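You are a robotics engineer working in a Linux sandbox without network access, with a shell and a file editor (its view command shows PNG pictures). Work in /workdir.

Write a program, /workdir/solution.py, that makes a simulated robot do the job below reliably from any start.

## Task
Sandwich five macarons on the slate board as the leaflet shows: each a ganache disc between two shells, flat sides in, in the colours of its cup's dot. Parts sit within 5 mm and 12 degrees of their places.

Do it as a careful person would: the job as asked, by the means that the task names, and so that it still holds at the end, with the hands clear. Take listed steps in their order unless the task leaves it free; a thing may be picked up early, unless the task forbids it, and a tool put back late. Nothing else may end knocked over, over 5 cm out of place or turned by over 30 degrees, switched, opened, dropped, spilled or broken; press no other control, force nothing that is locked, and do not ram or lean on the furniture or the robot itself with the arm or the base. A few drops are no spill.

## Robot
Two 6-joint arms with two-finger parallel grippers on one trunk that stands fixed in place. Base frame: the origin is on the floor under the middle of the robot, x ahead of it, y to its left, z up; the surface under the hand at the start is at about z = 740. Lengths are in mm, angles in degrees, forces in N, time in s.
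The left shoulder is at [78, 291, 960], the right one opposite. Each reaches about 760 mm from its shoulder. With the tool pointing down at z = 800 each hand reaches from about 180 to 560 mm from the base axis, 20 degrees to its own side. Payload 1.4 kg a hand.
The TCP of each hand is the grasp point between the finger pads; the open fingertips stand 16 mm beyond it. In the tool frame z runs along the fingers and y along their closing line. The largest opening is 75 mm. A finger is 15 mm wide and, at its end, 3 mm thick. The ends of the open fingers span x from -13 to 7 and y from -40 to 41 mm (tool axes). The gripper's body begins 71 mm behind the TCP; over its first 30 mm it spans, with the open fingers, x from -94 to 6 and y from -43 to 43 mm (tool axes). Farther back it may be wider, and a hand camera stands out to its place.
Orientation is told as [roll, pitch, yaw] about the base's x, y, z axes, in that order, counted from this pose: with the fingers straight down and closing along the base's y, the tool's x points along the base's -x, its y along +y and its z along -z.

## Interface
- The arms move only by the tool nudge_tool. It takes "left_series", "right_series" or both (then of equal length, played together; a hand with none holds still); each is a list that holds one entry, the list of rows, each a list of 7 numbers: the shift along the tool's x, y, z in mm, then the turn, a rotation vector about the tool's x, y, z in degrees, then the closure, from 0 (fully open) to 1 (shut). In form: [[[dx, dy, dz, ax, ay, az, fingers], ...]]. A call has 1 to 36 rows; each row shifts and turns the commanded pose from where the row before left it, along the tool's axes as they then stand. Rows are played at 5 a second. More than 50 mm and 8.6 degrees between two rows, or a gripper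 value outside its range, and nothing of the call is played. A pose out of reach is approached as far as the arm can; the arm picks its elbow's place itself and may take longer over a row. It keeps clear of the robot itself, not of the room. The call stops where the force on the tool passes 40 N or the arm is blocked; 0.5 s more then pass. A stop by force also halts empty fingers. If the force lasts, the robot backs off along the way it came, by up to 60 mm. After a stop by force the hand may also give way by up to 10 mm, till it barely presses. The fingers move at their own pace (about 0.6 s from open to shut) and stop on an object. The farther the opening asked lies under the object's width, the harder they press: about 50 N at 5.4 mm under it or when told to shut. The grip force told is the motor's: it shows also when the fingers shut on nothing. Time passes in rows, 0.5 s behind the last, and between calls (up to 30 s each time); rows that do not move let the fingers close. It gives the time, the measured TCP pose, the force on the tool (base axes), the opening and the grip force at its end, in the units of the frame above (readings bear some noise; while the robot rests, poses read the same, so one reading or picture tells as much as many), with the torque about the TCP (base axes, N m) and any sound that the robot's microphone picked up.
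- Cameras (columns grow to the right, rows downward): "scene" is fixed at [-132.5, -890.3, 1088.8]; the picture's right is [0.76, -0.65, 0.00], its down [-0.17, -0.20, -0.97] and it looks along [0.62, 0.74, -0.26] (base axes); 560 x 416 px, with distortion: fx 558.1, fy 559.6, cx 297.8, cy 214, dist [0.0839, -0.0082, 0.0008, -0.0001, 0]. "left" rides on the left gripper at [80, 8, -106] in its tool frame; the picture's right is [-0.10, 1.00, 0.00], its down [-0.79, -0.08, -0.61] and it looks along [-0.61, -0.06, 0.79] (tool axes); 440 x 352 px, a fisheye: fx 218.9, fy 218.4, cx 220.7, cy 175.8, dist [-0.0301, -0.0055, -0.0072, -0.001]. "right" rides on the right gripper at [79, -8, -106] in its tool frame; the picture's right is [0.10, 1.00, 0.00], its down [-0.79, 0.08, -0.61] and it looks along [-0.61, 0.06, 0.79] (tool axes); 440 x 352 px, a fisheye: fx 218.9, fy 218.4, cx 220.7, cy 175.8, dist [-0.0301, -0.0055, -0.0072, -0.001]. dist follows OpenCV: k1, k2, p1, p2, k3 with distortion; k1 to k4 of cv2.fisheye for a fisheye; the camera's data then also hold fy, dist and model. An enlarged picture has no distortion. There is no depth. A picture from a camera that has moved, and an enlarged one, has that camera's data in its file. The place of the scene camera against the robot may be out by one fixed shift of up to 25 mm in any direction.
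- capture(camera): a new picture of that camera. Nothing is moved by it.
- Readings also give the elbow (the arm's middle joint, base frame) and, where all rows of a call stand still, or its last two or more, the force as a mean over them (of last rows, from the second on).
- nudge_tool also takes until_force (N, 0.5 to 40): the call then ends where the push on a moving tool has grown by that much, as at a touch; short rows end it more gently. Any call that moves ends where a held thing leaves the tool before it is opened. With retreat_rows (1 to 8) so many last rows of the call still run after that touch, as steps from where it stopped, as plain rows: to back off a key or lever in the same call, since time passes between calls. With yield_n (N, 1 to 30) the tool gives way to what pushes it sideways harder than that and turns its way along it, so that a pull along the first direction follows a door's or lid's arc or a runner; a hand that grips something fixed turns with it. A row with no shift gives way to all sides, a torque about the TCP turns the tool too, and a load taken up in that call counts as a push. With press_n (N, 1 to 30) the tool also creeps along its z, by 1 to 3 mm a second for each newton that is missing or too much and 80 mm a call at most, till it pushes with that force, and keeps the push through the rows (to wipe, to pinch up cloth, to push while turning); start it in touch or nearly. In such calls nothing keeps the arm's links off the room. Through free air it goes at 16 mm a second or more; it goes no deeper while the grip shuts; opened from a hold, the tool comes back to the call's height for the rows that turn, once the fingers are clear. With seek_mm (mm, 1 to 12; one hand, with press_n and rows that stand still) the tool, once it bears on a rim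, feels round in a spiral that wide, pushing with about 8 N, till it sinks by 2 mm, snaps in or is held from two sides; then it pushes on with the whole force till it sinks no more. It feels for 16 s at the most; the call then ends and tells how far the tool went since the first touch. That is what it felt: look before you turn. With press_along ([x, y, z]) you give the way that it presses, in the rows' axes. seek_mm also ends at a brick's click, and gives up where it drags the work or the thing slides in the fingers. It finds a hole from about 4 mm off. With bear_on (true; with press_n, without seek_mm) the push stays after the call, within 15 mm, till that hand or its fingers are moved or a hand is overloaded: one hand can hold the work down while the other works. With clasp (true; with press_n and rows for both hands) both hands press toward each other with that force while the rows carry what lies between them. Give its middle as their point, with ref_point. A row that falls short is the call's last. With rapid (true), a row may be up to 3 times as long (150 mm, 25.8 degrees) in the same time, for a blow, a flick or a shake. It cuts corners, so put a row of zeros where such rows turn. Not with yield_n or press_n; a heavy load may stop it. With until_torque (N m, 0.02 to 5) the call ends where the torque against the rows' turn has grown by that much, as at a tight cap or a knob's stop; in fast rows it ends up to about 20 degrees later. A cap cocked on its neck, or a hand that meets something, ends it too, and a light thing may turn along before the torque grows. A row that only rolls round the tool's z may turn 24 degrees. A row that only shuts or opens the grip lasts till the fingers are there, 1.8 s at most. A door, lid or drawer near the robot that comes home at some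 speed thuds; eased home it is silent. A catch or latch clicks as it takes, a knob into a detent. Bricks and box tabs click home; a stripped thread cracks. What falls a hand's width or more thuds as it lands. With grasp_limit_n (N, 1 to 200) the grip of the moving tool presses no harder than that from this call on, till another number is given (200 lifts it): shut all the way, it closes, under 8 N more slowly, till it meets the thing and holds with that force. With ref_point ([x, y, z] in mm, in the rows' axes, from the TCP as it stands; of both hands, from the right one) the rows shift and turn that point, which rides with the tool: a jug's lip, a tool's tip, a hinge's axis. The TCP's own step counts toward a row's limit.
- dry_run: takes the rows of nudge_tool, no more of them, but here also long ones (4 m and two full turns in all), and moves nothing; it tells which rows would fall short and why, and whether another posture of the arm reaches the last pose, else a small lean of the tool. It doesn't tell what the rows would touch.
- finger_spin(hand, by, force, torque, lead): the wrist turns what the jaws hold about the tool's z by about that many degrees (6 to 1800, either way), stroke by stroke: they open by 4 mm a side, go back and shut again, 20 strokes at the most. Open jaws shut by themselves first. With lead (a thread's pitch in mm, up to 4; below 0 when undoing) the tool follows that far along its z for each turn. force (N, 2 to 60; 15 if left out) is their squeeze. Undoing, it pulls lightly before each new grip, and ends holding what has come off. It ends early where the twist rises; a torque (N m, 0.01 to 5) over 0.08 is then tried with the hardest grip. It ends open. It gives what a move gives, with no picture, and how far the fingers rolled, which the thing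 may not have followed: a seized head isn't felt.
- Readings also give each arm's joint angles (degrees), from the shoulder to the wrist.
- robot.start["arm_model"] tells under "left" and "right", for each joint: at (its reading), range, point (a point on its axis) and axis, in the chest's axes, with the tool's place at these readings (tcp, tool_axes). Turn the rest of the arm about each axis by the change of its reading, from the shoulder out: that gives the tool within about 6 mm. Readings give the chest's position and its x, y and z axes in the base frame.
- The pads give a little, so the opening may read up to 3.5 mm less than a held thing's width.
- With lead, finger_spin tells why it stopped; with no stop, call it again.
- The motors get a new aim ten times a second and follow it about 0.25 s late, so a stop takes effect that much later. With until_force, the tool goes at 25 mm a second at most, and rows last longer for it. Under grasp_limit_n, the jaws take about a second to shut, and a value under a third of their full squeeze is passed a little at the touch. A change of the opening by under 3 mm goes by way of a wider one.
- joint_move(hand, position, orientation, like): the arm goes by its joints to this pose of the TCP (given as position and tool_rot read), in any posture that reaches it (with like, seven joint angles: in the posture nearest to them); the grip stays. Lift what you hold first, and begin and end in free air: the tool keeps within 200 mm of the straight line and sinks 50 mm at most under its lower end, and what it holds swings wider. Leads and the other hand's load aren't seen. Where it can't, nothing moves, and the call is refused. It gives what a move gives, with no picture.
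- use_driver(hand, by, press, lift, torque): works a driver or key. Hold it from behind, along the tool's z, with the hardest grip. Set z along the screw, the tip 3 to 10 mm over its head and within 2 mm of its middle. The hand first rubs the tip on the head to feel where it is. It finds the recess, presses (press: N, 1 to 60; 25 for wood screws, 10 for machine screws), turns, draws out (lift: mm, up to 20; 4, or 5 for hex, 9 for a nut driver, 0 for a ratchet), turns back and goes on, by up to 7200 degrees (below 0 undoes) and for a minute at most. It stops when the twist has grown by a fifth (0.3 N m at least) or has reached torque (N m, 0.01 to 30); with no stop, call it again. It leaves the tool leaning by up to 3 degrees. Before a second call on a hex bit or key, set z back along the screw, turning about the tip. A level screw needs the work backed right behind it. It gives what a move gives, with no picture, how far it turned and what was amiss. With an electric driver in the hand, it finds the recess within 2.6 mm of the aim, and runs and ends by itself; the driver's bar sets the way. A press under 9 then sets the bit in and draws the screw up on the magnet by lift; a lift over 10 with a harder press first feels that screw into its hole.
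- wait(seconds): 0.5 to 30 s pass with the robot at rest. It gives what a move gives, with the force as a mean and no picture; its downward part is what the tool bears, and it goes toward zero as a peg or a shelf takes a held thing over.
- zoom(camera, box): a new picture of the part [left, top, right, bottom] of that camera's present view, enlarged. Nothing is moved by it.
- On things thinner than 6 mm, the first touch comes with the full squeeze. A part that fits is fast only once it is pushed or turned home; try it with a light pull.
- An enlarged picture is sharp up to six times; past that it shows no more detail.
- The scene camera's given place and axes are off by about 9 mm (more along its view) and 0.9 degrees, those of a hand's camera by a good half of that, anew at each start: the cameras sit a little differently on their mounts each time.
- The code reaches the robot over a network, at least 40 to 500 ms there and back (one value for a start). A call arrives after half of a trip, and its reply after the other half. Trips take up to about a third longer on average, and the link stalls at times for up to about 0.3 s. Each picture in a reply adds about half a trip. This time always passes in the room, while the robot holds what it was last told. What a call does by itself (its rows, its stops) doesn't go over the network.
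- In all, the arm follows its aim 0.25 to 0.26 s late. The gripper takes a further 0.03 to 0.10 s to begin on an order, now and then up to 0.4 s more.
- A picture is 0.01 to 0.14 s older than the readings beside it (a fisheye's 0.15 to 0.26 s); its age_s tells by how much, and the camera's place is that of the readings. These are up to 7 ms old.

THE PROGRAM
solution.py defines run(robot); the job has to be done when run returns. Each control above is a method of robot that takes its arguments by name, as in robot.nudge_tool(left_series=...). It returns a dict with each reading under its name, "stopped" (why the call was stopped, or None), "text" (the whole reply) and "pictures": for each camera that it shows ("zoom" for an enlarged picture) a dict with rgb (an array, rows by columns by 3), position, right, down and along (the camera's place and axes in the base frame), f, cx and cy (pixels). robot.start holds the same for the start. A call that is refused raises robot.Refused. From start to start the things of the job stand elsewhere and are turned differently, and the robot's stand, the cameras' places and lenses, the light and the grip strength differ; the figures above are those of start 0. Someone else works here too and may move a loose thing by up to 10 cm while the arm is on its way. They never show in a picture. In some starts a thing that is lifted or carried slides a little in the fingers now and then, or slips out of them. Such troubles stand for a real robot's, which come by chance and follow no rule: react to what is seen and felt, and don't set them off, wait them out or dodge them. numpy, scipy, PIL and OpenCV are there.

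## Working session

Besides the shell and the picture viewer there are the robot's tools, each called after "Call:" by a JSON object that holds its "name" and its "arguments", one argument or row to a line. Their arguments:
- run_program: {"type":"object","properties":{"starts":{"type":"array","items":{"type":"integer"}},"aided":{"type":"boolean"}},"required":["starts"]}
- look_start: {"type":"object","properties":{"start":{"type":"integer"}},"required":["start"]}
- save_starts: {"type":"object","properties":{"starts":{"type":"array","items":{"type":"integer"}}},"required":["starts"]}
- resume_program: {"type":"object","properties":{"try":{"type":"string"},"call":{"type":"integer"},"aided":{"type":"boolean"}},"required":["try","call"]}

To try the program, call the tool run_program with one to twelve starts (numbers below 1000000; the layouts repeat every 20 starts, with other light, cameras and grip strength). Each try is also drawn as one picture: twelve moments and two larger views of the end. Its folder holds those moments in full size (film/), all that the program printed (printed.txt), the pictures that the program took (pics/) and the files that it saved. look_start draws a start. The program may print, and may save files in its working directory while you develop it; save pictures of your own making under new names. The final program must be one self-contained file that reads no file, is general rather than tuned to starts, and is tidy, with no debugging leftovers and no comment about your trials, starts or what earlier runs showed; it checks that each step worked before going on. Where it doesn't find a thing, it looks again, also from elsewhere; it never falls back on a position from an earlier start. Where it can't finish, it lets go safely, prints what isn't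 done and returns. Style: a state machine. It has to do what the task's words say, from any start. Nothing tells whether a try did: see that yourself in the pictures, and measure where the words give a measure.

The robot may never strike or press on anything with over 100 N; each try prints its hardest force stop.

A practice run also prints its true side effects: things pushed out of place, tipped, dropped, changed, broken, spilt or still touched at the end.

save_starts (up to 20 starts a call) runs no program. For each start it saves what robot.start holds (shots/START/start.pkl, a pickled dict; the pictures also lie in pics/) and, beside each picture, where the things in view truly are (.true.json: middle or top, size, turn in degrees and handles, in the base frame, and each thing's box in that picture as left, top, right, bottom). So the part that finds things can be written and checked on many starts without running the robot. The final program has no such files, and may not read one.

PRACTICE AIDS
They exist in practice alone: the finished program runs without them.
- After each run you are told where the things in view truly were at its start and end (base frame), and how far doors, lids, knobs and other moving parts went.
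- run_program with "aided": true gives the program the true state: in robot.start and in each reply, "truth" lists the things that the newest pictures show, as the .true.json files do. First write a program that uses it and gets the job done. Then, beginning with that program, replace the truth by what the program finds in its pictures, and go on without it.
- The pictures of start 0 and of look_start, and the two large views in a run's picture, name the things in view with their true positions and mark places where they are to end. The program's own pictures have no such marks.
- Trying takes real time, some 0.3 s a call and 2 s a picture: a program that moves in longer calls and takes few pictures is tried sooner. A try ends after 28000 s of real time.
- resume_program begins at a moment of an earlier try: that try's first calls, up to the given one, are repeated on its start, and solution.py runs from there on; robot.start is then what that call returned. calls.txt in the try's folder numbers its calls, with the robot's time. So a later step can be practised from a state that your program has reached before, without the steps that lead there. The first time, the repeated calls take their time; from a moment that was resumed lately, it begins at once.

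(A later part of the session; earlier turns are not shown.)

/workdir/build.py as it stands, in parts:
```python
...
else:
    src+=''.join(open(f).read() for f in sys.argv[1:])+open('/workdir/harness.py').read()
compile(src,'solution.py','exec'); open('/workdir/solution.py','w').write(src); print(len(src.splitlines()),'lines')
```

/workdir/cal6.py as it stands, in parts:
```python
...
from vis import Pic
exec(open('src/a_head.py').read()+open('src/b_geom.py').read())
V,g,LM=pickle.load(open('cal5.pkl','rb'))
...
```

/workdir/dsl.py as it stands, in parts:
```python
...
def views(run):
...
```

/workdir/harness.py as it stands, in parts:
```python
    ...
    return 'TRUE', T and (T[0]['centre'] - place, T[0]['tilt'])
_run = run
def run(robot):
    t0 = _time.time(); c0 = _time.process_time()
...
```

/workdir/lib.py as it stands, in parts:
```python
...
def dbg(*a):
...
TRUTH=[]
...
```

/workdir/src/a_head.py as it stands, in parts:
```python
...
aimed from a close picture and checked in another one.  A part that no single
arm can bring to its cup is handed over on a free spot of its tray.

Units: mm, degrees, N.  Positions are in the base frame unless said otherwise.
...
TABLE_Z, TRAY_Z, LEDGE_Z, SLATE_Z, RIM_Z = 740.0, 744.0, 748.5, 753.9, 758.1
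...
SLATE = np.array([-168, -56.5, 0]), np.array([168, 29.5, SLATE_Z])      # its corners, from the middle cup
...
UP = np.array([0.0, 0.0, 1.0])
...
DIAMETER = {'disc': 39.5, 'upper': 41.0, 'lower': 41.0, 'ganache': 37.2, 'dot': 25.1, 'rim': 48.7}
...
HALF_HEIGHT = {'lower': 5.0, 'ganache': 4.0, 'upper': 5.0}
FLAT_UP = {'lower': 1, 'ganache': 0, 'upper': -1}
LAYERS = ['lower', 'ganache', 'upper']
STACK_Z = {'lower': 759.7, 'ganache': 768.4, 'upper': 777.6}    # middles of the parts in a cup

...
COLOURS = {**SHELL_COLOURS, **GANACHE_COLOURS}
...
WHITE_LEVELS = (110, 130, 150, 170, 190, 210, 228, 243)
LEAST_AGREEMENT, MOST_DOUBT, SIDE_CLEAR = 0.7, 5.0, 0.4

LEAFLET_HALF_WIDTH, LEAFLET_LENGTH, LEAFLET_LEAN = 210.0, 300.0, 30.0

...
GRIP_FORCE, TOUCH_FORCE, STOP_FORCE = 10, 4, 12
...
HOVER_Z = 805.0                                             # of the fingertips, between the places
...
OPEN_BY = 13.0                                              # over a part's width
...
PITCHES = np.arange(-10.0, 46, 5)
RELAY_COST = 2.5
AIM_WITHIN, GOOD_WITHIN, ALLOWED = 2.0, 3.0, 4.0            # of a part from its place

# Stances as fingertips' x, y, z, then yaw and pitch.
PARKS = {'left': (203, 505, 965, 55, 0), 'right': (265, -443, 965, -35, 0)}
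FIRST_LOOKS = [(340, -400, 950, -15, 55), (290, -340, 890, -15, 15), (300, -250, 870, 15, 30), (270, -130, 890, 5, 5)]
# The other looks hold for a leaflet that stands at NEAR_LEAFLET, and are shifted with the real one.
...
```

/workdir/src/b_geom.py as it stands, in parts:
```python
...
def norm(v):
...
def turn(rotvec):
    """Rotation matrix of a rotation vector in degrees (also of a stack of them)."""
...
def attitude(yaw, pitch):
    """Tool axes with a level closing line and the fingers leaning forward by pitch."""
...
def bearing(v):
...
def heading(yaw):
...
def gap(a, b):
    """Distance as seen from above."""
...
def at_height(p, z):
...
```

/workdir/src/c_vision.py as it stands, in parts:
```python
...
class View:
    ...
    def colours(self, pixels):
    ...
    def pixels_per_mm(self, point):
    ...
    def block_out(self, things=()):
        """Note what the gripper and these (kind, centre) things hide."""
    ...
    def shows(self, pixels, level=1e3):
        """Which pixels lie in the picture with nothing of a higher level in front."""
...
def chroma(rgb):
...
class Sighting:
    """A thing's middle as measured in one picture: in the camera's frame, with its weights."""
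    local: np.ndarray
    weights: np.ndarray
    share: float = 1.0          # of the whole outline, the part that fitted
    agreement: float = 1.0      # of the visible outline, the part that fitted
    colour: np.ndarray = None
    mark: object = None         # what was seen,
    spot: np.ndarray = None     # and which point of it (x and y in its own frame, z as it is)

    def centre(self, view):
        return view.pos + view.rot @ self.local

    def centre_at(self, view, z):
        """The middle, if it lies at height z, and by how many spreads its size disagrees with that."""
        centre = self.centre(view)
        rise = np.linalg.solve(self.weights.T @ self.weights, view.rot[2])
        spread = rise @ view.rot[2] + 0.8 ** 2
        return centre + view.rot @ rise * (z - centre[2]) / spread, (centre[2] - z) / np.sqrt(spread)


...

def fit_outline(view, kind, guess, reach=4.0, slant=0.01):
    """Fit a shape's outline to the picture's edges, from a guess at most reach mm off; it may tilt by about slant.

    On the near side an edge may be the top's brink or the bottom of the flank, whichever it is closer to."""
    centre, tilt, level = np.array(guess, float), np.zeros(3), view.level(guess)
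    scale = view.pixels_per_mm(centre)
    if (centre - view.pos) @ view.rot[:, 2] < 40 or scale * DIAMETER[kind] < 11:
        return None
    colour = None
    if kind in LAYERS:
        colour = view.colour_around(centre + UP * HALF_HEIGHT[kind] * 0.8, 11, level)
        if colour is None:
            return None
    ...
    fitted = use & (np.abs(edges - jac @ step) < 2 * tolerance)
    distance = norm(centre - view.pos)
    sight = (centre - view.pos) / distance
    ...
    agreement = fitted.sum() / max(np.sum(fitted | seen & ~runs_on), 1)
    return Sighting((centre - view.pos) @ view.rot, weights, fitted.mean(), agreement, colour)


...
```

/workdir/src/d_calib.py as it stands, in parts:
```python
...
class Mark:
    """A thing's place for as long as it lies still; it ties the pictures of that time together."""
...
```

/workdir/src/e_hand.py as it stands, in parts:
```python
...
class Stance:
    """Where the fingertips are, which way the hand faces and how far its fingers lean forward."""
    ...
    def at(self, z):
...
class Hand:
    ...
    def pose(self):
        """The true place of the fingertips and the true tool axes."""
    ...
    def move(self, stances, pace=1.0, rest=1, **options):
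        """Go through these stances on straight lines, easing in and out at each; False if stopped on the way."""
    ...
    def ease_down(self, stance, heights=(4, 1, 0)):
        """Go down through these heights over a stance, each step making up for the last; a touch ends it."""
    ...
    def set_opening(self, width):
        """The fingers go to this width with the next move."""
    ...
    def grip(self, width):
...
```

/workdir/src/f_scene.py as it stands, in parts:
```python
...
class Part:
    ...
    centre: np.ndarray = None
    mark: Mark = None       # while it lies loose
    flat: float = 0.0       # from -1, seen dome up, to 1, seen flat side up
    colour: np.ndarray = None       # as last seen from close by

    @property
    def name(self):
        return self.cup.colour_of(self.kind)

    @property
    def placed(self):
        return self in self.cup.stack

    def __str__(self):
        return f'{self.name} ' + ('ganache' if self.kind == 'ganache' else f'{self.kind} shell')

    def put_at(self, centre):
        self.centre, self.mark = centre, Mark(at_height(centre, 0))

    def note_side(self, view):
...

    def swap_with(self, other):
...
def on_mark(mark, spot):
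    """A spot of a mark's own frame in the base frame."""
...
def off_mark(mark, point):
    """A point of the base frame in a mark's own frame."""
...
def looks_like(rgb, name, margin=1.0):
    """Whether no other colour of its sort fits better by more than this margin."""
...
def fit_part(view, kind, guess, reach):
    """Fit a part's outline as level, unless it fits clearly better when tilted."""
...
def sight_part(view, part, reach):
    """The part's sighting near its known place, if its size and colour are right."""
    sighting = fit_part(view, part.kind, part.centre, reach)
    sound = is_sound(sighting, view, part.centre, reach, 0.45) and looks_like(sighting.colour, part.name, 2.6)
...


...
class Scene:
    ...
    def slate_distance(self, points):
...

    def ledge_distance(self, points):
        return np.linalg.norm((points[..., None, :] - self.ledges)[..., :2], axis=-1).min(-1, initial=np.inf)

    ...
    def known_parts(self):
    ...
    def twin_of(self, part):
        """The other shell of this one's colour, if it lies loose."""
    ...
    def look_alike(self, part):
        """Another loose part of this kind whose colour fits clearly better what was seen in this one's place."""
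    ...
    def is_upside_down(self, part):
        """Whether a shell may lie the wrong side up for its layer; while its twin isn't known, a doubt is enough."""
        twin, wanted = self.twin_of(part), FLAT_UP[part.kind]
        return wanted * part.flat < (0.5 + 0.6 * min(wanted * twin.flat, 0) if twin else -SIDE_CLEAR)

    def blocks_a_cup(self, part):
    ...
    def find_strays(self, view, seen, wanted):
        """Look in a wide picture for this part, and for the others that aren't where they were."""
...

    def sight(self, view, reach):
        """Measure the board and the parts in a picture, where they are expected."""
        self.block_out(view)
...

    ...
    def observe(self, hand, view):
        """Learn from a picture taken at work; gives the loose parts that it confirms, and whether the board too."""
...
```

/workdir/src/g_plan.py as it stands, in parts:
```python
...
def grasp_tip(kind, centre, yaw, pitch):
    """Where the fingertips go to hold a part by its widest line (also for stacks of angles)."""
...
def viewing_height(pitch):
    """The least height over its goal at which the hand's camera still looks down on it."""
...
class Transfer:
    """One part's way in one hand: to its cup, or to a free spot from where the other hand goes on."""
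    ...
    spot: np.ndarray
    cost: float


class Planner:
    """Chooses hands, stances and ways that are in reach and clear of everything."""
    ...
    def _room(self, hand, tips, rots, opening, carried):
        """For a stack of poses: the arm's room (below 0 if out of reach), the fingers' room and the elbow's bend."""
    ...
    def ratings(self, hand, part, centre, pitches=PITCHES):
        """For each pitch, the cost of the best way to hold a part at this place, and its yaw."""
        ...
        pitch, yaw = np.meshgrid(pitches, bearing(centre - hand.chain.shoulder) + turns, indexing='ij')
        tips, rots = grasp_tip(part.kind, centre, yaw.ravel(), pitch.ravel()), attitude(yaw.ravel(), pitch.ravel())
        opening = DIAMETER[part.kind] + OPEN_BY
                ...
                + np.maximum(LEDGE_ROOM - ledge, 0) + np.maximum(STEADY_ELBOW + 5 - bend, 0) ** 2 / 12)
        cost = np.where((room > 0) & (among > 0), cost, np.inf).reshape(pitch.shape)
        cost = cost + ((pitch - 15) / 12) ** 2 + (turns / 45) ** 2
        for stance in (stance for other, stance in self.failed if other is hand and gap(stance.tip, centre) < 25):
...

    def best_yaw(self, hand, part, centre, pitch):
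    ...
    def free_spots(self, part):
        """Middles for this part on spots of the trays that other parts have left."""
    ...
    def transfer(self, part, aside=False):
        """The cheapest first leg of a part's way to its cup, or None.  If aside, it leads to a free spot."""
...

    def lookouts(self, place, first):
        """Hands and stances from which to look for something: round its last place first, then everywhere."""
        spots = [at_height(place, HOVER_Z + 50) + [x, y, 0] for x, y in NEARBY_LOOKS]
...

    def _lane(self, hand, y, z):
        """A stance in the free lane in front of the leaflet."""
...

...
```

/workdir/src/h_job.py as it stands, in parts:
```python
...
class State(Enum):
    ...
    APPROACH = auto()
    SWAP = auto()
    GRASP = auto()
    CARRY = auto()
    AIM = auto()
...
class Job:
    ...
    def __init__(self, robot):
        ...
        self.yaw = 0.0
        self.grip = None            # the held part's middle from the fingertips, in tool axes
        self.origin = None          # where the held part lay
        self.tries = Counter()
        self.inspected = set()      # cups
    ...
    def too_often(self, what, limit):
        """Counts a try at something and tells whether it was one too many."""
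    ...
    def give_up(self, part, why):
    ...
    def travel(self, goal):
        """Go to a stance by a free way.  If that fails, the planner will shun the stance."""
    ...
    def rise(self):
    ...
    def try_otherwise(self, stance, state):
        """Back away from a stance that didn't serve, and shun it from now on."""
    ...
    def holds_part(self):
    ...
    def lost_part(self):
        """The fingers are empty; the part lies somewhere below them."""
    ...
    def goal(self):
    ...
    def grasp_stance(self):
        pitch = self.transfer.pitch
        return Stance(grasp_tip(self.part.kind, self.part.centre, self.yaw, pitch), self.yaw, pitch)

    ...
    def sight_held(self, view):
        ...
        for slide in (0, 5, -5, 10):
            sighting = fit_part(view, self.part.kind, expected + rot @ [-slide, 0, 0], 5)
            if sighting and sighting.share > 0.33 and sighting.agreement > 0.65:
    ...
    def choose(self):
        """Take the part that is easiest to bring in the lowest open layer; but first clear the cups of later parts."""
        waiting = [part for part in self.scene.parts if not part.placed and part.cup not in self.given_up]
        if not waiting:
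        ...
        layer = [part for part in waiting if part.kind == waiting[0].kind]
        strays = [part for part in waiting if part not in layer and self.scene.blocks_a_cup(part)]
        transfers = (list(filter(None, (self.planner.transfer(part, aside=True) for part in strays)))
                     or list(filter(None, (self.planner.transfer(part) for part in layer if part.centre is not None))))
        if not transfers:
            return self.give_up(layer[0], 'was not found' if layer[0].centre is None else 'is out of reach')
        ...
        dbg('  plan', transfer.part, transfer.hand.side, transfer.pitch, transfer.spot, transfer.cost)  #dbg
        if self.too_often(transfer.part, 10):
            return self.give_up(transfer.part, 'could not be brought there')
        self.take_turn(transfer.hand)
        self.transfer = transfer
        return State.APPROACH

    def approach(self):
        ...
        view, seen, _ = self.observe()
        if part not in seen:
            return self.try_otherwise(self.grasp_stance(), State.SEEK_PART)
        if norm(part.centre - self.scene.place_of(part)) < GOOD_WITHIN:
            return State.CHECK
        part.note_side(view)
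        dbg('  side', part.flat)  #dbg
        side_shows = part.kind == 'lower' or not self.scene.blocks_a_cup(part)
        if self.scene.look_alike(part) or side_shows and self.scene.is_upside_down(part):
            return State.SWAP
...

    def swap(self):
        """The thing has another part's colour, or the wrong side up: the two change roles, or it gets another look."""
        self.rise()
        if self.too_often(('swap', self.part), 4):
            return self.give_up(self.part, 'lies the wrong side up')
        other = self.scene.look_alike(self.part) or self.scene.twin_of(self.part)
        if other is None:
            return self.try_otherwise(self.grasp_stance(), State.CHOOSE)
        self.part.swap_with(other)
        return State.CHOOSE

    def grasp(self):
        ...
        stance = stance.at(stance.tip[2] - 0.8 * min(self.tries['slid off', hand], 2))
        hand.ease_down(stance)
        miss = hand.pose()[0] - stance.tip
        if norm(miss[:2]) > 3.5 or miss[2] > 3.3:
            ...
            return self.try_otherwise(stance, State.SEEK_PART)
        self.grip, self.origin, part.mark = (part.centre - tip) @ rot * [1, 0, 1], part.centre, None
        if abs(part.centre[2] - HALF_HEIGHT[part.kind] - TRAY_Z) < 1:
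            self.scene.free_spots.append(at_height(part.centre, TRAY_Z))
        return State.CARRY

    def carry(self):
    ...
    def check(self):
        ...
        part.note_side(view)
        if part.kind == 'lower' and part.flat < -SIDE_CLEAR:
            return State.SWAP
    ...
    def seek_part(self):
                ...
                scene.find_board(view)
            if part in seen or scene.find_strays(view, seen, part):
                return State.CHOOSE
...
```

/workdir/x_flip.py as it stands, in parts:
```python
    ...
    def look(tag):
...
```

Call:
{"name": "run_program", "arguments": {
  "starts": [201,221],
  "aided": true
}}

```text
start 201: the program ran to its end; ended at 1115 s after 633 calls; force stops 0; side effects: none; picture: runs/031_start201/film.png
truly, at the start (base frame, mm): slate board middle [413.0, -183.0, 749.0], turned -91.0 degrees; green shell middle [479.0, 107.0, 749.0], turned 86.0 degrees; chocolate ganache disc middle [409.0, -584.0, 748.0], turned 179.0 degrees; green shell middle [484.0, 174.0, 749.0], turned -94.0 degrees; yellow shell middle [279.0, 121.0, 749.0], turned 86.0 degrees; mango ganache disc middle [362.0, -506.0, 748.0], turned -97.0 degrees; yellow shell middle [283.0, 189.0, 749.0], turned -94.0 degrees; purple shell middle [412.0, 111.0, 749.0], turned 86.0 degrees; vanilla ganache disc middle [353.0, -571.0, 748.0], turned -97.0 degrees; purple shell middle [417.0, 179.0, 749.0], turned -94.0 degrees; brown shell middle [546.0, 102.0, 749.0], turned 86.0 degrees; caramel ganache disc middle [494.0, -523.0, 748.0], turned -97.0 degrees; brown shell middle [551.0, 170.0, 749.0], turned -94.0 degrees; blue shell middle [345.0, 116.0, 749.0], turned 86.0 degrees; raspberry ganache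 disc middle [428.0, -514.0, 748.0], turned -97.0 degrees; blue shell middle [350.0, 184.0, 749.0], turned -94.0 degrees
truly, at the end (base frame, mm): slate board middle [413.0, -183.0, 749.0], turned -91.0 degrees; green shell middle [479.0, 107.0, 749.0], turned 86.0 degrees; chocolate ganache disc middle [409.0, -584.0, 748.0], turned 179.0 degrees; green shell middle [484.0, 174.0, 749.0], turned -94.0 degrees; yellow shell middle [279.0, 121.0, 749.0], turned 86.0 degrees; mango ganache disc middle [362.0, -506.0, 748.0], turned -97.0 degrees; yellow shell middle [283.0, 189.0, 749.0], turned -94.0 degrees; purple shell middle [412.0, 111.0, 749.0], turned 86.0 degrees; vanilla ganache disc middle [353.0, -571.0, 748.0], turned -97.0 degrees; purple shell middle [417.0, 179.0, 749.0], turned -94.0 degrees; brown shell middle [546.0, 102.0, 749.0], turned 86.0 degrees; caramel ganache disc middle [494.0, -523.0, 748.0], turned -97.0 degrees; brown shell middle [551.0, 170.0, 749.0], turned -94.0 degrees; blue shell middle [293.0, -48.0, 745.0], turned 165.0 degrees; raspberry ganache disc middle [428.0, -514.0, 748.0], turned -97.0 degrees; blue shell middle [350.0, 184.0, 749.0], turned -94.0 degrees

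start 221: the program ran to its end; ended at 817 s after 479 calls; force stops 0; side effects: none; picture: runs/031_start221/film.png
truly, at the start (base frame, mm): slate board middle [413.0, -183.0, 749.0], turned -91.0 degrees; green shell middle [479.0, 107.0, 749.0], turned 86.0 degrees; chocolate ganache disc middle [409.0, -584.0, 748.0], turned 179.0 degrees; green shell middle [484.0, 174.0, 749.0], turned -94.0 degrees; yellow shell middle [279.0, 121.0, 749.0], turned 86.0 degrees; mango ganache disc middle [362.0, -506.0, 748.0], turned -97.0 degrees; yellow shell middle [283.0, 189.0, 749.0], turned -94.0 degrees; purple shell middle [412.0, 111.0, 749.0], turned 86.0 degrees; vanilla ganache disc middle [353.0, -571.0, 748.0], turned -97.0 degrees; purple shell middle [417.0, 179.0, 749.0], turned -94.0 degrees; brown shell middle [546.0, 102.0, 749.0], turned 86.0 degrees; caramel ganache disc middle [494.0, -523.0, 748.0], turned -97.0 degrees; brown shell middle [551.0, 170.0, 749.0], turned -94.0 degrees; blue shell middle [345.0, 116.0, 749.0], turned 86.0 degrees; raspberry ganache disc middle [428.0, -514.0, 748.0], turned -97.0 degrees; blue shell middle [350.0, 184.0, 749.0], turned -94.0 degrees
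truly, at the end (base frame, mm): slate board middle [413.0, -183.0, 749.0], turned -91.0 degrees; green shell middle [479.0, 107.0, 749.0], turned 86.0 degrees; chocolate ganache disc middle [409.0, -584.0, 748.0], turned 179.0 degrees; green shell middle [484.0, 174.0, 749.0], turned -94.0 degrees; yellow shell middle [279.0, 121.0, 749.0], turned 86.0 degrees; mango ganache disc middle [362.0, -506.0, 748.0], turned -97.0 degrees; purple shell middle [412.0, 111.0, 749.0], turned 86.0 degrees; vanilla ganache disc middle [353.0, -571.0, 748.0], turned -97.0 degrees; purple shell middle [417.0, 179.0, 749.0], turned -94.0 degrees; brown shell middle [546.0, 102.0, 749.0], turned 86.0 degrees; caramel ganache disc middle [494.0, -523.0, 748.0], turned -97.0 degrees; brown shell middle [551.0, 170.0, 749.0], turned -94.0 degrees; blue shell middle [307.0, -13.0, 760.0], turned 164.0 degrees; raspberry ganache disc middle [428.0, -514.0, 748.0], turned -97.0 degrees; blue shell middle [350.0, 184.0, 749.0], turned -94.0 degrees; folded t-shirt middle [148.0, 535.0, 771.0], turned -89.0 degrees
```

```bash
cd /workdir; for r in runs/031_*; do grep TRIAL $r/log.txt | cut -c8-220 | sort -s -k1,4; grep -A12 Traceback $r/log.txt | tail -4; done
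```

```text
 lower ('press', 10, 4) yaw -111 up:180(w40 F-1) down:100(w40 F0) drag:47(w40 F2) open:0(w54 F1) end:0(w54 F-1) z 753 end [ 9.  -1.9  0. ]
 lower ('press', 10, 4) yaw -111 up:179(w39 F-0) down:99(w39 F2) drag:68(w39 F6) open:0(w54 F2) end:0(w54 F0) z 758 end [21.6  1.9  0. ]
 lower ('press', 10, 4) yaw -111 up:180(w39 F-1) down:100(w39 F1) drag:45(w39 F3) open:0(w54 F1) end:0(w54 F-0) z 754 end [ 8.  -0.1  0. ]
 lower ('press', 3, 2) yaw -111 up:180(w40 F-1) down:100(w40 F0) drag:49(w40 F1) open:0(w54 F1) end:0(w54 F-0) z 752 end [15.   4.7  0. ]
 lower ('press', 3, 2) yaw -111 up:179(w40 F-2) down:100(w40 F-0) drag:180(w35 F-0) open:180(w54 F1) end:180(w54 F-0) z 751 end [-24.4  39.9   0. ]
 lower ('press', 5, 4) yaw -111 up:180(w39 F-2) down:100(w39 F1) drag:57(w39 F4) open:0(w54 F2) end:0(w54 F-0) z 750 end [11.4  2.3  0. ]
 lower ('press', 5, 4) yaw -111 up:176(w40 F-2) down:96(w40 F1) drag:23(w39 F1) open:0(w53 F4) end:0(w53 F-0) z 747 end [ 9.6 -0.6  0. ]
 lower ('ramp', 10, -15) yaw -111 up:179(w39 F-2) down:100(w39 F-0) drag:41(w39 F4) open:0(w54 F3) end:0(w54 F0) z 749 end [19.  -0.1  0. ]
 lower ('ramp', 10, -15) yaw -111 up:180(w39 F-1) down:100(w39 F2) drag:45(w39 F4) open:0(w54 F1) end:0(w54 F-1) z 748 end [25.9 -0.7  0. ]
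 lower ('ramp', 3, -15) yaw -111 up:179(w40 F-0) down:100(w40 F1) drag:0(w30 F-2) open:0(w54 F1) end:0(w54 F-1) z 749 end [-14.5  34.1   0. ]
 lower ('ramp', 3, -15) yaw -111 up:179(w40 F-2) down:100(w40 F0) drag:23(w40 F2) open:0(w54 F4) end:0(w54 F-1) z 748 end [13.  -3.5  0. ]
 lower ('ramp', 3, -9) yaw -111 up:180(w39 F-2) down:100(w39 F1) drag:90(w39 F7) open:180(w54 F2) end:180(w54 F-0) z 753 end [-23.5   1.6   0. ]
 lower ('ramp', 3, -9) yaw -111 up:179(w39 F-2) down:100(w39 F1) drag:0(w31 F-1) open:0(w54 F1) end:0(w54 F-1) z 752 end [-15.3  -2.7   0. ]
 lower ('ramp', 3, -9) yaw -111 up:180(w40 F-1) down:100(w40 F-0) drag:32(w39 F2) open:0(w53 F1) end:0(w53 F-0) z 752 end [18.7  0.8  0. ]
 upper ('ramp', 10, -5) yaw -111 up:1(w40 F-1) down:80(w40 F1) drag:82(w40 F2) open:180(w54 F0) end:180(w54 F0) z 759 end [50.5 -9.4  0. ]
 upper ('ramp', 10, -5) yaw -111 up:1(w39 F-1) down:80(w39 F1) drag:81(w39 F2) open:180(w54 F1) end:180(w54 F-1) z 756 end [53.7  4.7  0. ]
 upper ('ramp', 10, -5) yaw -111 up:3(w38 F-2) down:82(w38 F1) drag:101(w38 F2) open:180(w54 F1) end:180(w54 F-0) z 757 end [39.6 -3.9  0. ]
 upper ('ramp', 10, -5) yaw -111 up:1(w38 F-1) down:80(w38 F1) drag:80(w38 F1) open:180(w54 F0) end:180(w54 F-0) z 758 end [51.9 -2.4  0. ]
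 upper ('ramp', 10, -5) yaw -111 up:1(w40 F-1) down:80(w40 F2) drag:82(w40 F2) open:180(w54 F0) end:180(w54 F-1) z 758 end [49.5 -1.2  0. ]
 upper ('ramp', 10, -5) yaw -111 up:1(w39 F-1) down:81(w39 F-0) drag:80(w39 F2) open:180(w54 F1) end:180(w54 F-1) z 757 end [52.6 -3.2  0. ]
 upper ('ramp', 10, -5) yaw -111 up:0(w39 F-1) down:80(w39 F1) drag:80(w39 F2) open:180(w54 F0) end:180(w54 F-0) z 759 end [53.6 -3.9  0. ]
 upper ('ramp', 10, -5) yaw -111 up:1(w39 F-2) down:81(w39 F0) drag:82(w39 F3) open:180(w54 F2) end:180(w54 F0) z 756 end [50.5 -0.8  0. ]
 upper ('ramp', 10, -5) yaw -111 up:0(w40 F-2) down:80(w40 F1) drag:95(w39 F3) open:92(w54 F0) end:180(w54 F-0) z 756 end [44.2 -8.6  0. ]
 upper ('ramp', 10, -5) yaw -111 up:0(w39 F-2) down:80(w39 F1) drag:81(w39 F1) open:180(w54 F0) end:180(w54 F-1) z 757 end [50.9 -2.7  0. ]
 upper ('ramp', 10, -5) yaw -111 up:0(w39 F-2) down:80(w39 F0) drag:82(w39 F5) open:180(w54 F1) end:180(w54 F-1) z 755 end [49.4  6.3  0. ]
 upper ('ramp', 10, -5) yaw -111 up:1(w39 F-1) down:80(w39 F1) drag:81(w39 F2) open:180(w54 F1) end:180(w54 F-0) z 757 end [42.4  0.4  0. ]
 lower ('press', 10, 4) yaw -111 up:180(w40 F-2) down:100(w40 F1) drag:42(w40 F4) open:0(w54 F2) end:0(w54 F-0) z 752 end [10.1  3.9  0. ]
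 lower ('press', 3, 2) yaw -111 up:180(w40 F-1) down:100(w40 F1) drag:92(w40 F2) open:92(w54 F1) end:92(w54 F-0) z 758 end [ 4.3  0.6 15. ]
 lower ('ramp', 10, -15) yaw -111 up:179(w40 F-2) down:100(w40 F1) drag:45(w39 F4) open:0(w54 F1) end:0(w54 F-0) z 752 end [14.4 -0.8  0. ]
 lower ('ramp', 3, -9) yaw -111 up:179(w39 F-2) down:99(w39 F0) drag:180(w28 F-1) open:180(w54 F-0) end:180(w54 F-1) z 750 end [-53.2  21.1   0. ]
 upper ('ramp', 10, -5) yaw -111 up:1(w40 F-1) down:81(w40 F1) drag:81(w40 F1) open:180(w54 F0) end:180(w54 F-0) z 757 end [49.8 -6.4  0. ]
 upper ('ramp', 10, -5) yaw -111 up:0(w39 F-2) down:81(w39 F0) drag:82(w39 F2) open:180(w54 F1) end:180(w54 F0) z 758 end [51.3 -1.5  0. ]
```

```bash
cd /workdir && diff -rq src old/src_3; python3 replay.py 028_start132 028_start135; cat dsl.py
```

```text
Not done: the brown lower shell is not in its place; the brown lower shell could not be brought there.
Not done: the mango ganache is not in its place; the mango ganache was lost from sight.
Not done: the caramel ganache is not in its place; the brown lower shell could not be brought there.
Not done: the yellow upper shell is not in its place; the mango ganache was lost from sight.
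Not done: the brown upper shell is not in its place; the brown lower shell could not be brought there.
028_start132 196 502 503
diverged AssertionError((119, 'zoom', 'nudge_tool'))
028_start135 46 119 457
from lib import *
import lib
KIND=lambda t:'ganache' if 'ganache' in t['name'] else 'lower' if t['tilt']>90 else 'upper'
def views(run):
    O=pickle.load(open(f'/workdir/ds/{run}.pkl','rb')); first=next(o for o in O if o['parts'])
    for o in O:
        v=View.__new__(View); v.__dict__.update(o['v']); v.rgb=v.rgb.astype(np.float32); o['view']=v; o['run']=run
        if not o['parts']: o['parts'],o['board']=first['parts'],first['board']
        yield o
def mine(o):
    "true things in my frame, by the level motion that fits the nearby ones best"
    T=[(KIND(t),t['name'].split()[0],np.array(t['centre'])) for t in o['truth'] if t['size'][0]<50]
    P=[(c,p[2]) for k,n,c in T for p in o['parts'] if p[2] is not None and not p[3] and p[1]==n and gap(c,p[2])<40 and c[2]<752]
    for t in o['truth']:
        if 'slate' in t['name']:
            B=Mark(at_height(t['centre'],0),t['yaw']); M=Mark(*o['board'])
            for off in CUP_OFFSETS:
                for k in('rim','dot'):
                    sp=board_spot(k,off); c=on_mark(B,sp-[0,TRUE_Y,0]); P.append((c,on_mark(M,sp))); T.append((k,k,c))
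    v=o['view']; at=v.on_plane(v.middle,750) if v.fisheye is None else v.pos
    P=sorted(P,key=lambda p:gap(p[1],o['pose'][0]))[:7]
    m,f=overlay(P,4)
    return [] if m is None else [(k,n,on_mark(m,c)) for k,n,c in T]
TRUE_Y=-13.5
def crop(v,c,size=120,r=30):
    p=v.pixels(c); s=size/2/(r*v.pixels_per_mm(c))
    M=np.array([[-s,0,size/2+s*p[0]],[0,-s,size/2+s*p[1]]])
    return cv2.warpAffine(v.rgb[...,::-1].astype(np.uint8),M,(size,size),flags=cv2.INTER_CUBIC),lambda q:q@M[:,:2].T+M[:,2]
def label(im,t): cv2.putText(im,t,(2,10),0,.36,(255,255,255),2); cv2.putText(im,t,(2,10),0,.36,(0,0,0),1)
RUNS=['009_start0','009_start6','009_start8','009_start13']
```

```bash
cd /workdir && python3 - <<'EOF'
import re
p='src/c_vision.py'; s=open(p).read()
s=s.replace("""    colour: np.ndarray = None
    mark: object = None         # what was seen,""","""    colour: np.ndarray = None
    tilt: np.ndarray = None     # a rotation vector
    mark: object = None         # what was seen,""")
s=s.replace('''def fit_outline(view, kind, guess, reach=4.0, slant=0.01):
    """Fit a shape's outline to the picture's edges, from a guess at most reach mm off; it may tilt by about slant.

    On the near side an edge may be the top's brink or the bottom of the flank, whichever it is closer to."""
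    centre, tilt, level = np.array(guess, float), np.zeros(3), view.level(guess)''','''def fit_outline(view, kind, guess, reach=4.0, slant=0.01, tilt=(0, 0, 0)):
    """Fit a shape's outline to the picture's edges, from a guess at most reach mm and about slant degrees off.

    On the near side an edge may be the top's brink or the bottom of the flank, whichever it is closer to."""
    centre, tilt, level = np.array(guess, float), np.array(tilt, float), view.level(guess)''')
s=s.replace("""    return Sighting((centre - view.pos) @ view.rot, weights, fitted.mean(), agreement, colour)
""",'''    return Sighting((centre - view.pos) @ view.rot, weights, fitted.mean(), agreement, colour, tilt)


def find_patches(view, colour):
    """The middles of the broad patches of about this colour that lie where the picture isn't blocked out."""
    step = 2.0
    steps = np.arange(-200, 200, step)
    plane = at_height(view.pos, RIM_Z) + np.stack(np.broadcast_arrays(steps[:, None], steps, 0), -1)
    pixels = view.pixels(plane)
    rgb = view.colours(pixels)
    alike = (np.linalg.norm(chroma(rgb) - chroma(colour), axis=-1) < 0.03 + 0.25 * norm(chroma(colour) - 1 / 3))
    alike &= (np.abs(np.log((rgb.sum(-1) + 1) / colour.sum())) < 0.6) & view.shows(pixels, level=0)
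    alike = cv2.morphologyEx(alike.astype(np.uint8), cv2.MORPH_OPEN, np.ones((5, 5)))
    _, _, stats, middles = cv2.connectedComponentsWithStats(alike)
    areas = stats[1:, cv2.CC_STAT_AREA] * step ** 2
    return [plane[int(row), int(column)] for (column, row), area in zip(middles[1:], areas) if 250 < area < 3500]


def fit_leaning(view, kind, place):
    """The fullest outline near a place for a part that may lean any way, or None."""
    shifts = [np.zeros(3), *(9 * heading(np.arange(0, 360, 90.0)))]
    starts = [(place + shift, tilt) for shift in shifts for tilt in 25 * heading(np.arange(0, 360, 60.0))]
    for reach, kept in ((8, 8), (4, 3), (3, 1)):
        fits = filter(None, (fit_outline(view, kind, centre, reach, 8, tilt) for centre, tilt in starts))
        fits = sorted((fit for fit in fits if norm(fit.tilt) < MOST_LEAN), key=lambda fit: -fit.share)[:kept]
        starts = [(fit.centre(view), fit.tilt) for fit in fits]
    return fits[0] if fits else None
''')
open(p,'w').write(s)
p='src/a_head.py'; s=open(p).read()
s=s.replace("""LEAST_AGREEMENT, MOST_DOUBT, SIDE_CLEAR = 0.7, 5.0, 0.4
""","""LEAST_AGREEMENT, MOST_DOUBT, SIDE_CLEAR = 0.7, 5.0, 0.4
LEAST_LEAN, MOST_LEAN = 8.0, 55.0       # of a part that has come to rest against something
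""")
open(p,'w').write(s)
EOF
cat > t82.py <<'EOF'
from dsl import *
np.set_printoptions(precision=1)
run,name,n0=sys.argv[1],sys.argv[2],int(sys.argv[3])
col=np.array(COLOURS[name],float); k=0
for o in views(run):
    if o['n']<n0: continue
    T=[t for t in o['truth'] if t['name'].startswith(name)]
    if not T: continue
    v=o['view']; v.block_out([(kd,c) for kd,nm,c,pl in o['parts'] if c is not None and nm!=name])
    t0=time.time(); P=find_patches(v,col)
    print(o['n'],o['caller'],'zoom' if v.fisheye is None else 'wide','scale %.1f'%v.pixels_per_mm(np.array(T[0]['centre'])),T[0]['centre'],T[0]['tilt'],len(P))
    for p in P:
        s=fit_leaning(v,'ganache',p)
        print('     ',p,s and (s.centre(v),s.tilt,round(norm(s.tilt)),'%.2f %.2f'%(s.share,s.agreement)),'%.1f s'%(time.time()-t0))
    k+=1
    if k>24: break
EOF
python3 t82.py 028_start132 mango 203
```

```text
203 seek_part wide scale 0.9 [364.0, -294.0, 764.0] 21 1
      [ 340.9 -302.6  758.1] (array([ 349.4, -297.8,  762. ]), array([ -0.6, -12.7,   0. ]), 13, '0.98 0.98') 0.3 s
205 seek_part wide scale 0.8 [364.0, -294.0, 764.0] 21 1
      [ 343.3 -303.1  758.1] (array([ 350.7, -297.9,  762.1]), array([  0.4, -18.1,   0. ]), 18, '0.93 1.00') 0.3 s
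207 seek_part wide scale 0.9 [364.0, -294.0, 764.0] 21 1
      [ 340.3 -303.6  758.1] (array([ 354.3, -304.8,  749.7]), array([ -5.9, -21.5,   0. ]), 22, '0.62 1.00') 0.3 s
209 seek_part wide scale 0.9 [364.0, -294.0, 764.0] 21 1
      [ 339.9 -300.   758.1] (array([ 349.8, -297.4,  760.7]), array([  7.8, -16.5,   0. ]), 18, '0.98 0.98') 0.3 s
211 seek_part wide scale 1.2 [364.0, -294.0, 764.0] 21 0
213 seek_part wide scale 0.8 [364.0, -294.0, 764.0] 21 0
215 seek_part wide scale 0.7 [364.0, -294.0, 764.0] 21 1
      [ 340.9 -301.   758.1] (array([ 350.8, -297.6,  760.9]), array([  3.8, -22.6,   0. ]), 23, '1.00 1.00') 0.3 s
217 seek_part wide scale 0.7 [364.0, -294.0, 764.0] 21 0
219 seek_part wide scale 0.7 [364.0, -294.0, 764.0] 21 0
221 seek_part wide scale 0.7 [364.0, -294.0, 764.0] 21 0
223 seek_part wide scale 0.6 [364.0, -294.0, 764.0] 21 0
226 seek_part wide scale 0.4 [364.0, -294.0, 764.0] 21 0
229 approach zoom scale 1.3 [364.0, -294.0, 764.0] 21 0
231 approach zoom scale 1.4 [364.0, -294.0, 764.0] 21 0
238 aim zoom scale 1.9 [364.0, -294.0, 764.0] 21 0
240 close_in zoom scale 2.2 [364.0, -294.0, 764.0] 21 0
243 set_down zoom scale 2.3 [364.0, -294.0, 764.0] 21 0
246 check zoom scale 1.9 [364.0, -294.0, 764.0] 21 0
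248 approach zoom scale 1.6 [364.0, -294.0, 764.0] 21 0
250 approach zoom scale 1.8 [364.0, -294.0, 764.0] 21 0
256 aim zoom scale 1.9 [364.0, -294.0, 764.0] 21 1
      [ 340.8 -299.1  758.1] (array([ 350.6, -297.1,  762.1]), array([  1.5, -16.2,   0. ]), 16, '1.00 1.00') 0.3 s
258 close_in zoom scale 2.1 [364.0, -294.0, 764.0] 21 1
      [ 341.5 -297.4  758.1] (array([ 352. , -296.1,  761.2]), array([  0.8, -18.9,   0. ]), 19, '0.96 0.96') 0.4 s
262 set_down zoom scale 2.2 [364.0, -294.0, 764.0] 21 1
      [ 339.1 -300.9  758.1] None 0.4 s
265 check zoom scale 1.9 [364.0, -294.0, 764.0] 21 1
      [ 340.3 -299.   758.1] (array([ 350.6, -296.6,  762.5]), array([  1.4, -16. ,   0. ]), 16, '0.98 0.98') 0.3 s
267 approach zoom scale 1.6 [364.0, -294.0, 764.0] 21 0
```

```bash
cd /workdir && python3 - <<'EOF'
def edit(p,*pairs):
    s=open(p).read()
    for a,b in pairs:
        assert s.count(a)==1,(p,s.count(a),a)
        s=s.replace(a,b)
    open(p,'w').write(s)

edit('src/a_head.py',
("""arm can bring to its cup is handed over on a free spot of its tray.
""","""arm can bring to its cup is handed over on a free spot of its tray.  One that
slips out of the fingers is sought, laid flat and, if need be, turned over.
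"""),
("""FLAT_UP = {'lower': 1, 'ganache': 0, 'upper': -1}
""","""FLAT_UP = {'lower': 1, 'ganache': 0, 'upper': -1}
TURNED_OVER = {'lower': 'upper', 'upper': 'lower'}
"""),
("""RELAY_COST = 2.5
""","""RELAY_COST = 2.5
LEANING_DEPTH = 2.5                                         # the fingertips go that much deeper round a leaning part
# A shell is turned over by taking it at the first pitch, standing it on its edge at the second, and leading its
# middle down a ramp (ahead of and above a free spot) while the edge stays behind.
TURNING_PITCHES, TURNING_RAMP = (45.0, -35.0), [(-30, 20.5), (10, 6.0)]
"""))

edit('src/f_scene.py',
("""    mark: Mark = None       # while it lies loose
    flat: float = 0.0       # from -1, seen dome up, to 1, seen flat side up
    colour: np.ndarray = None       # as last seen from close by
""","""    mark: Mark = None               # while it lies loose and level
    tilt: np.ndarray = None         # while it leans on something
    flat: float = 0.0               # from -1, seen dome up, to 1, seen flat side up
    inverted: bool = False          # known to lie the wrong side up
    colour: np.ndarray = None       # as last seen from close by
"""),
("""    def __str__(self):
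""","""    @property
    def leans(self):
        return self.tilt is not None

    @property
    def shape(self):
        return TURNED_OVER[self.kind] if self.inverted else self.kind

    @property
    def shows_wrong_side(self):
        return FLAT_UP[self.kind] * self.flat < -SIDE_CLEAR

    def __str__(self):
"""),
("self.centre, self.mark = centre, Mark(at_height(centre, 0))","self.centre, self.mark, self.tilt = centre, Mark(at_height(centre, 0)), None"),
("fit_part(view, part.kind, part.centre, reach)","fit_part(view, part.shape, part.centre, reach)"),
("""        return wanted * part.flat < (0.5 + 0.6 * min(wanted * twin.flat, 0) if twin else -SIDE_CLEAR)
""","""        return wanted * part.flat < 0.5 + 0.6 * min(wanted * twin.flat, 0) if twin else part.shows_wrong_side
"""),
("""    def ledge_distance(self, points):
""",'''    def is_above_work(self, points, carried):
        """From which of these points a carried part would fall on the slate or on another part."""
        near = [np.linalg.norm((points - part.centre)[:, :2], axis=1) < 45
                for part in self.known_parts() if part is not carried]
        return np.any([self.slate_distance(points * [1, 1, 0]) < 25, *near], 0)

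    def ledge_distance(self, points):
'''),
("""    def sight(self, view, reach):
""",'''    def find_leaning(self, view, part):
        """Whether this picture shows the part leaning on something; if so, note where and how."""
        self.block_out(view, but=[part])
        for patch in sorted(find_patches(view, part.colour), key=lambda patch: gap(patch, part.centre))[:3]:
            sighting = fit_leaning(view, part.shape, patch)
            dbg('  leaning', patch, sighting and (sighting.centre(view), sighting.tilt, '%.2f %.2f' % (sighting.share, sighting.agreement), looks_like(sighting.colour, part.name)), true_pose(part))  #dbg
            if (sighting and sighting.share > 0.55 and sighting.agreement > 0.8
                    and (part.leans or norm(sighting.tilt) > LEAST_LEAN) and looks_like(sighting.colour, part.name)
                    and TABLE_Z < sighting.centre(view)[2] < HOVER_Z - 10):
                part.centre, part.mark, part.tilt, part.flat = sighting.centre(view), None, sighting.tilt, 0.0
                return True
        return False

    def sight(self, view, reach):
'''))

edit('src/g_plan.py',
("""    cost: float

""","""    cost: float
    turn_over: bool = False

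"""),
("grasp_tip(part.kind, centre, yaw.ravel(), pitch.ravel()), attitude","grasp_tip(part.shape, centre, yaw.ravel(), pitch.ravel()), attitude"),
("""        cost = np.where((room > 0) & (among > 0), cost, np.inf).reshape(pitch.shape)
""","""        if part.leans and centre is part.centre:
            cost = cost + (8 * rots[:, :, 1] @ turn(part.tilt)[:, 2]) ** 2      # close along its level width
        cost = np.where((room > 0) & (among > 0), cost, np.inf).reshape(pitch.shape)
"""),
("""    def lookouts(self, place, first):
""",'''    def turning(self, part):
        """The cheapest way to turn a shell over on a free spot, or else to bring it to where that can begin."""
        options = []
        for hand in self.hands:
            pick = self.ratings(hand, part, part.centre, TURNING_PITCHES[:1])[0][0]
            for spot in self.free_spots(part) if np.isfinite(pick) else []:
                crowd = sum(gap(spot, other.centre) < 100 for other in self.scene.known_parts() if other is not part)
                cost = pick + self.ratings(hand, part, spot + ON_EDGE, TURNING_PITCHES[1:])[0][0] + 3 * crowd
                options.append(Transfer(part, hand, TURNING_PITCHES[0], spot, cost, turn_over=True))
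        best = min(options, key=lambda option: option.cost, default=None)
        return best if best and np.isfinite(best.cost) else self.transfer(part, aside=True)

    def lookouts(self, place, first):
'''))
s=open('src/g_plan.py').read()
a=s.index('    def _lane(')
s=s[:a]+'''    def _detours(self, start, goal):
        """Lists of points by way of which the fingertips may go: none, beside the slate, or in front of the leaflet."""
        detours, board = [[]], self.scene.board
        for margin in (45, 27):
            sides = [[on_mark(board, np.array([np.clip(off_mark(board, end)[0], -190, 190), y, HOVER_Z]))
                      for end in (start, goal)] for y in (SLATE[0][1] - margin, SLATE[1][1] + margin)]
            first, last = min(sides, key=lambda side: side[0][0])
            detours += [[first], [last], [first, last]]
        x = max(self.scene.leaflet.centre[0] - 140, 315)
        return detours + [[np.array([x, start[1] + share * (goal[1] - start[1]), z]) for share in shares]
                          for z in (HOVER_Z, HOVER_Z + 70)
                          for shares in ([0.5], [0.25], [0.75], [0], [1], [0.25, 0.75], [0, 1])]

    def route(self, hand, goal, carried):
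        """Stances that lead to a goal with room to spare, or else with the most room; None if there is none.

        Short ways come first; with a part in the fingers, those that keep beside the work."""
        start, share, routes = hand.stance(), np.linspace(0, 1, 14)[:, None], []
        for detour in self._detours(start.tip, goal.tip):
            stances = [Stance(tip, 0.7 * bearing(tip - hand.chain.shoulder), 12.0) for tip in detour] + [goal]
            stops = np.array([[*s.tip, s.yaw, s.pitch] for s in [start, *stances]])
            path = np.vstack([p + (q - p) * share for p, q in zip(stops, stops[1:])])
            steps = np.linalg.norm(np.diff(path[:, :3], axis=0), axis=1)
            above_work = steps @ self.scene.is_above_work(path[1:, :3], carried) if hand.closure == 1 else 0
            routes.append((steps.sum() + 40 * len(detour) + 5 * above_work, stances, path))
        best, most = None, -4.0
        for _, stances, path in sorted(routes, key=lambda route: route[0]):
            room, among, _ = self._room(hand, path[:, :3], attitude(path[:, 3], path[:, 4]), hand.opening, carried)
            room = np.minimum(room, 2 * among)
            if room.min() > min(25, room[0] - 2, room[-1] - 2):
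                return stances
            if room.min() > most:
                best, most = stances, room.min()
        return best
'''
s=s.replace("spot + ON_EDGE","spot + 15 * UP")
open('src/g_plan.py','w').write(s)

edit('src/h_job.py',
("""    SWAP = auto()
    GRASP = auto()
""","""    STRADDLE = auto()
    SWAP = auto()
    GRASP = auto()
    TURN_OVER = auto()
"""),
("""        self.grip = None
        self.part.centre = at_height(self.hand.pose()[0], TRAY_Z + HALF_HEIGHT[self.part.kind])
""","""        self.grip, self.part.inverted = None, False
        self.part.centre = at_height(self.hand.pose()[0], TRAY_Z + HALF_HEIGHT[self.part.kind])
"""),
("grasp_tip(self.part.kind, self.part.centre","grasp_tip(self.part.shape, self.part.centre"),
("fit_part(view, self.part.kind, expected","fit_part(view, self.part.shape, expected"),
('''        """Take the part that is easiest to bring in the lowest open layer; but first clear the cups of later parts."""
''','''        """Take the easiest part of the lowest open layer; but first lay aside what leans or lies in a cup too soon."""
'''),
("""        strays = [part for part in waiting if part not in layer and self.scene.blocks_a_cup(part)]
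        transfers = (list(filter(None, (self.planner.transfer(part, aside=True) for part in strays)))
                     or list(filter(None, (self.planner.transfer(part) for part in layer if part.centre is not None))))
""","""        strays = [part for part in waiting if part.leans or part not in layer and self.scene.blocks_a_cup(part)]
        transfers = (list(filter(None, (self.planner.transfer(part, aside=True) for part in strays)))
                     or list(filter(None, (self.planner.turning(part) if part.inverted else self.planner.transfer(part)
                                           for part in layer if part.centre is not None and not part.leans))))
"""),
("self.too_often(transfer.part, 10)","self.too_often(transfer.part, 16)"),
("""        self.transfer = transfer
        return State.APPROACH
""","""        self.transfer = transfer
        return State.STRADDLE if self.part.leans else State.APPROACH
"""),
("""        if part not in seen:
            return self.try_otherwise(self.grasp_stance(), State.SEEK_PART)
        if norm""","""        if part not in seen:
            if self.scene.find_leaning(view, part):
                return State.CHOOSE
            return self.try_otherwise(self.grasp_stance(), State.SEEK_PART)
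        if norm"""),
("""or side_shows and self.scene.is_upside_down(part):""","""or side_shows and not part.inverted and self.scene.is_upside_down(part):"""),
('''    def swap(self):
        """The thing has another part's colour, or the wrong side up: the two change roles, or it gets another look."""
        self.rise()
        if self.too_often(('swap', self.part), 4):
            return self.give_up(self.part, 'lies the wrong side up')
        other = self.scene.look_alike(self.part) or self.scene.twin_of(self.part)
        if other is None:
            return self.try_otherwise(self.grasp_stance(), State.CHOOSE)
        self.part.swap_with(other)
        return State.CHOOSE
''','''    def straddle(self):
        """Bring the open fingers just over a part that leans on something, measuring it anew on the way."""
        hand, part = self.hand, self.part
        hand.set_opening(DIAMETER[part.kind] + OPEN_BY)
        for height in (HOVER_Z + 15, HOVER_Z):
            self.yaw = self.planner.best_yaw(hand, part, part.centre, self.transfer.pitch)
            if self.yaw is None or not self.travel(self.grasp_stance().at(height)):
                return State.CHOOSE
            if not self.scene.find_leaning(self.observe()[0], part):
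                return self.try_otherwise(self.grasp_stance(), State.SEEK_PART)
        over = self.grasp_stance().at(part.centre[2] + 8 + viewing_height(self.transfer.pitch))
        if not hand.move([over], pace=0.4):
            return self.try_otherwise(over, State.CHOOSE)
        if not self.scene.find_leaning(self.observe()[0], part):
            return self.try_otherwise(over, State.SEEK_PART)
        return State.GRASP

    def swap(self):
        """The thing has another part's colour, or the wrong side up: the two change roles, or it gets another look.

        A shell that still shows the wrong side after that has to be turned over."""
        part, other = self.part, self.scene.look_alike(self.part)
        self.rise()
        if self.too_often(('swap', part), 7):
            return self.give_up(part, 'lies the wrong side up')
        if other is None and part.shows_wrong_side and self.tries['swap', part] > 2:
            part.inverted = True
            return State.CHOOSE
        other = other or self.scene.twin_of(part)
        if other is None:
            return self.try_otherwise(self.grasp_stance(), State.CHOOSE)
        part.swap_with(other)
        return State.CHOOSE
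'''),
("""        hand.ease_down(stance)
        miss""","""        hand.ease_down(stance.at(stance.tip[2] - LEANING_DEPTH * part.leans))
        miss"""),
("""        self.grip, self.origin, part.mark = (part.centre - tip) @ rot * [1, 0, 1], part.centre, None
        if abs(part.centre[2] - HALF_HEIGHT[part.kind] - TRAY_Z) < 1:
            self.scene.free_spots.append(at_height(part.centre, TRAY_Z))
        return State.CARRY
""",'''        if not part.leans and abs(part.centre[2] - HALF_HEIGHT[part.kind] - TRAY_Z) < 1:
            self.scene.free_spots.append(at_height(part.centre, TRAY_Z))
        self.grip, self.origin = (part.centre - tip) @ rot * [1, 0, 1], part.centre
        part.mark = part.tilt = None
        return State.TURN_OVER if self.transfer.turn_over else State.CARRY

    def turn_over(self):
        """Stand the shell on its edge on a free spot and tip it over; the next look at it tells if that worked."""
        hand, part, pitch = self.hand, self.part, TURNING_PITCHES[1]
        spot = at_height(self.transfer.spot, TRAY_Z)
        yaw = self.planner.best_yaw(hand, part, self.transfer.spot + 15 * UP, pitch)
        if yaw is None:
            return State.TURN_BACK
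        top, foot = (Stance(spot + ahead * heading(yaw) + above * UP - attitude(yaw, pitch) @ self.grip, yaw, pitch)
                     for ahead, above in TURNING_RAMP)
        for stance in (top.at(HOVER_Z + 10), top.at(top.tip[2] + 15)):
            arrived = self.travel(stance)
            if not self.holds_part():
                return self.lost_part()
            if not arrived:
                return State.TURN_BACK
            self.observe(close_up=False)
        hand.ease_down(top, heights=(0,))
        hand.move([foot], pace=0.15, until_force=STOP_FORCE)
        hand.grip(DIAMETER[part.kind] + OPEN_BY)
        return self.lost_part()
'''),
("if part.kind == 'lower' and part.flat < -SIDE_CLEAR:","if part.kind == 'lower' and part.shows_wrong_side:"),
("if part in seen or scene.find_strays(view, seen, part):","if part in seen or scene.find_strays(view, seen, part) or scene.find_leaning(view, part):"))

edit('harness.py',("_run = run\n","""def true_pose(part):
    T = sorted((t for t in TRUTH if t['name'].startswith(part.name)), key=lambda t: gap(t['centre'], part.centre))
    return 'TRUE', T and (T[0]['centre'], T[0]['tilt'])
_run = run
"""))
open('lib.py','a').write("def true_pose(p): return ''\n")
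EOF
python3 build.py
```

```text
2089 lines
```

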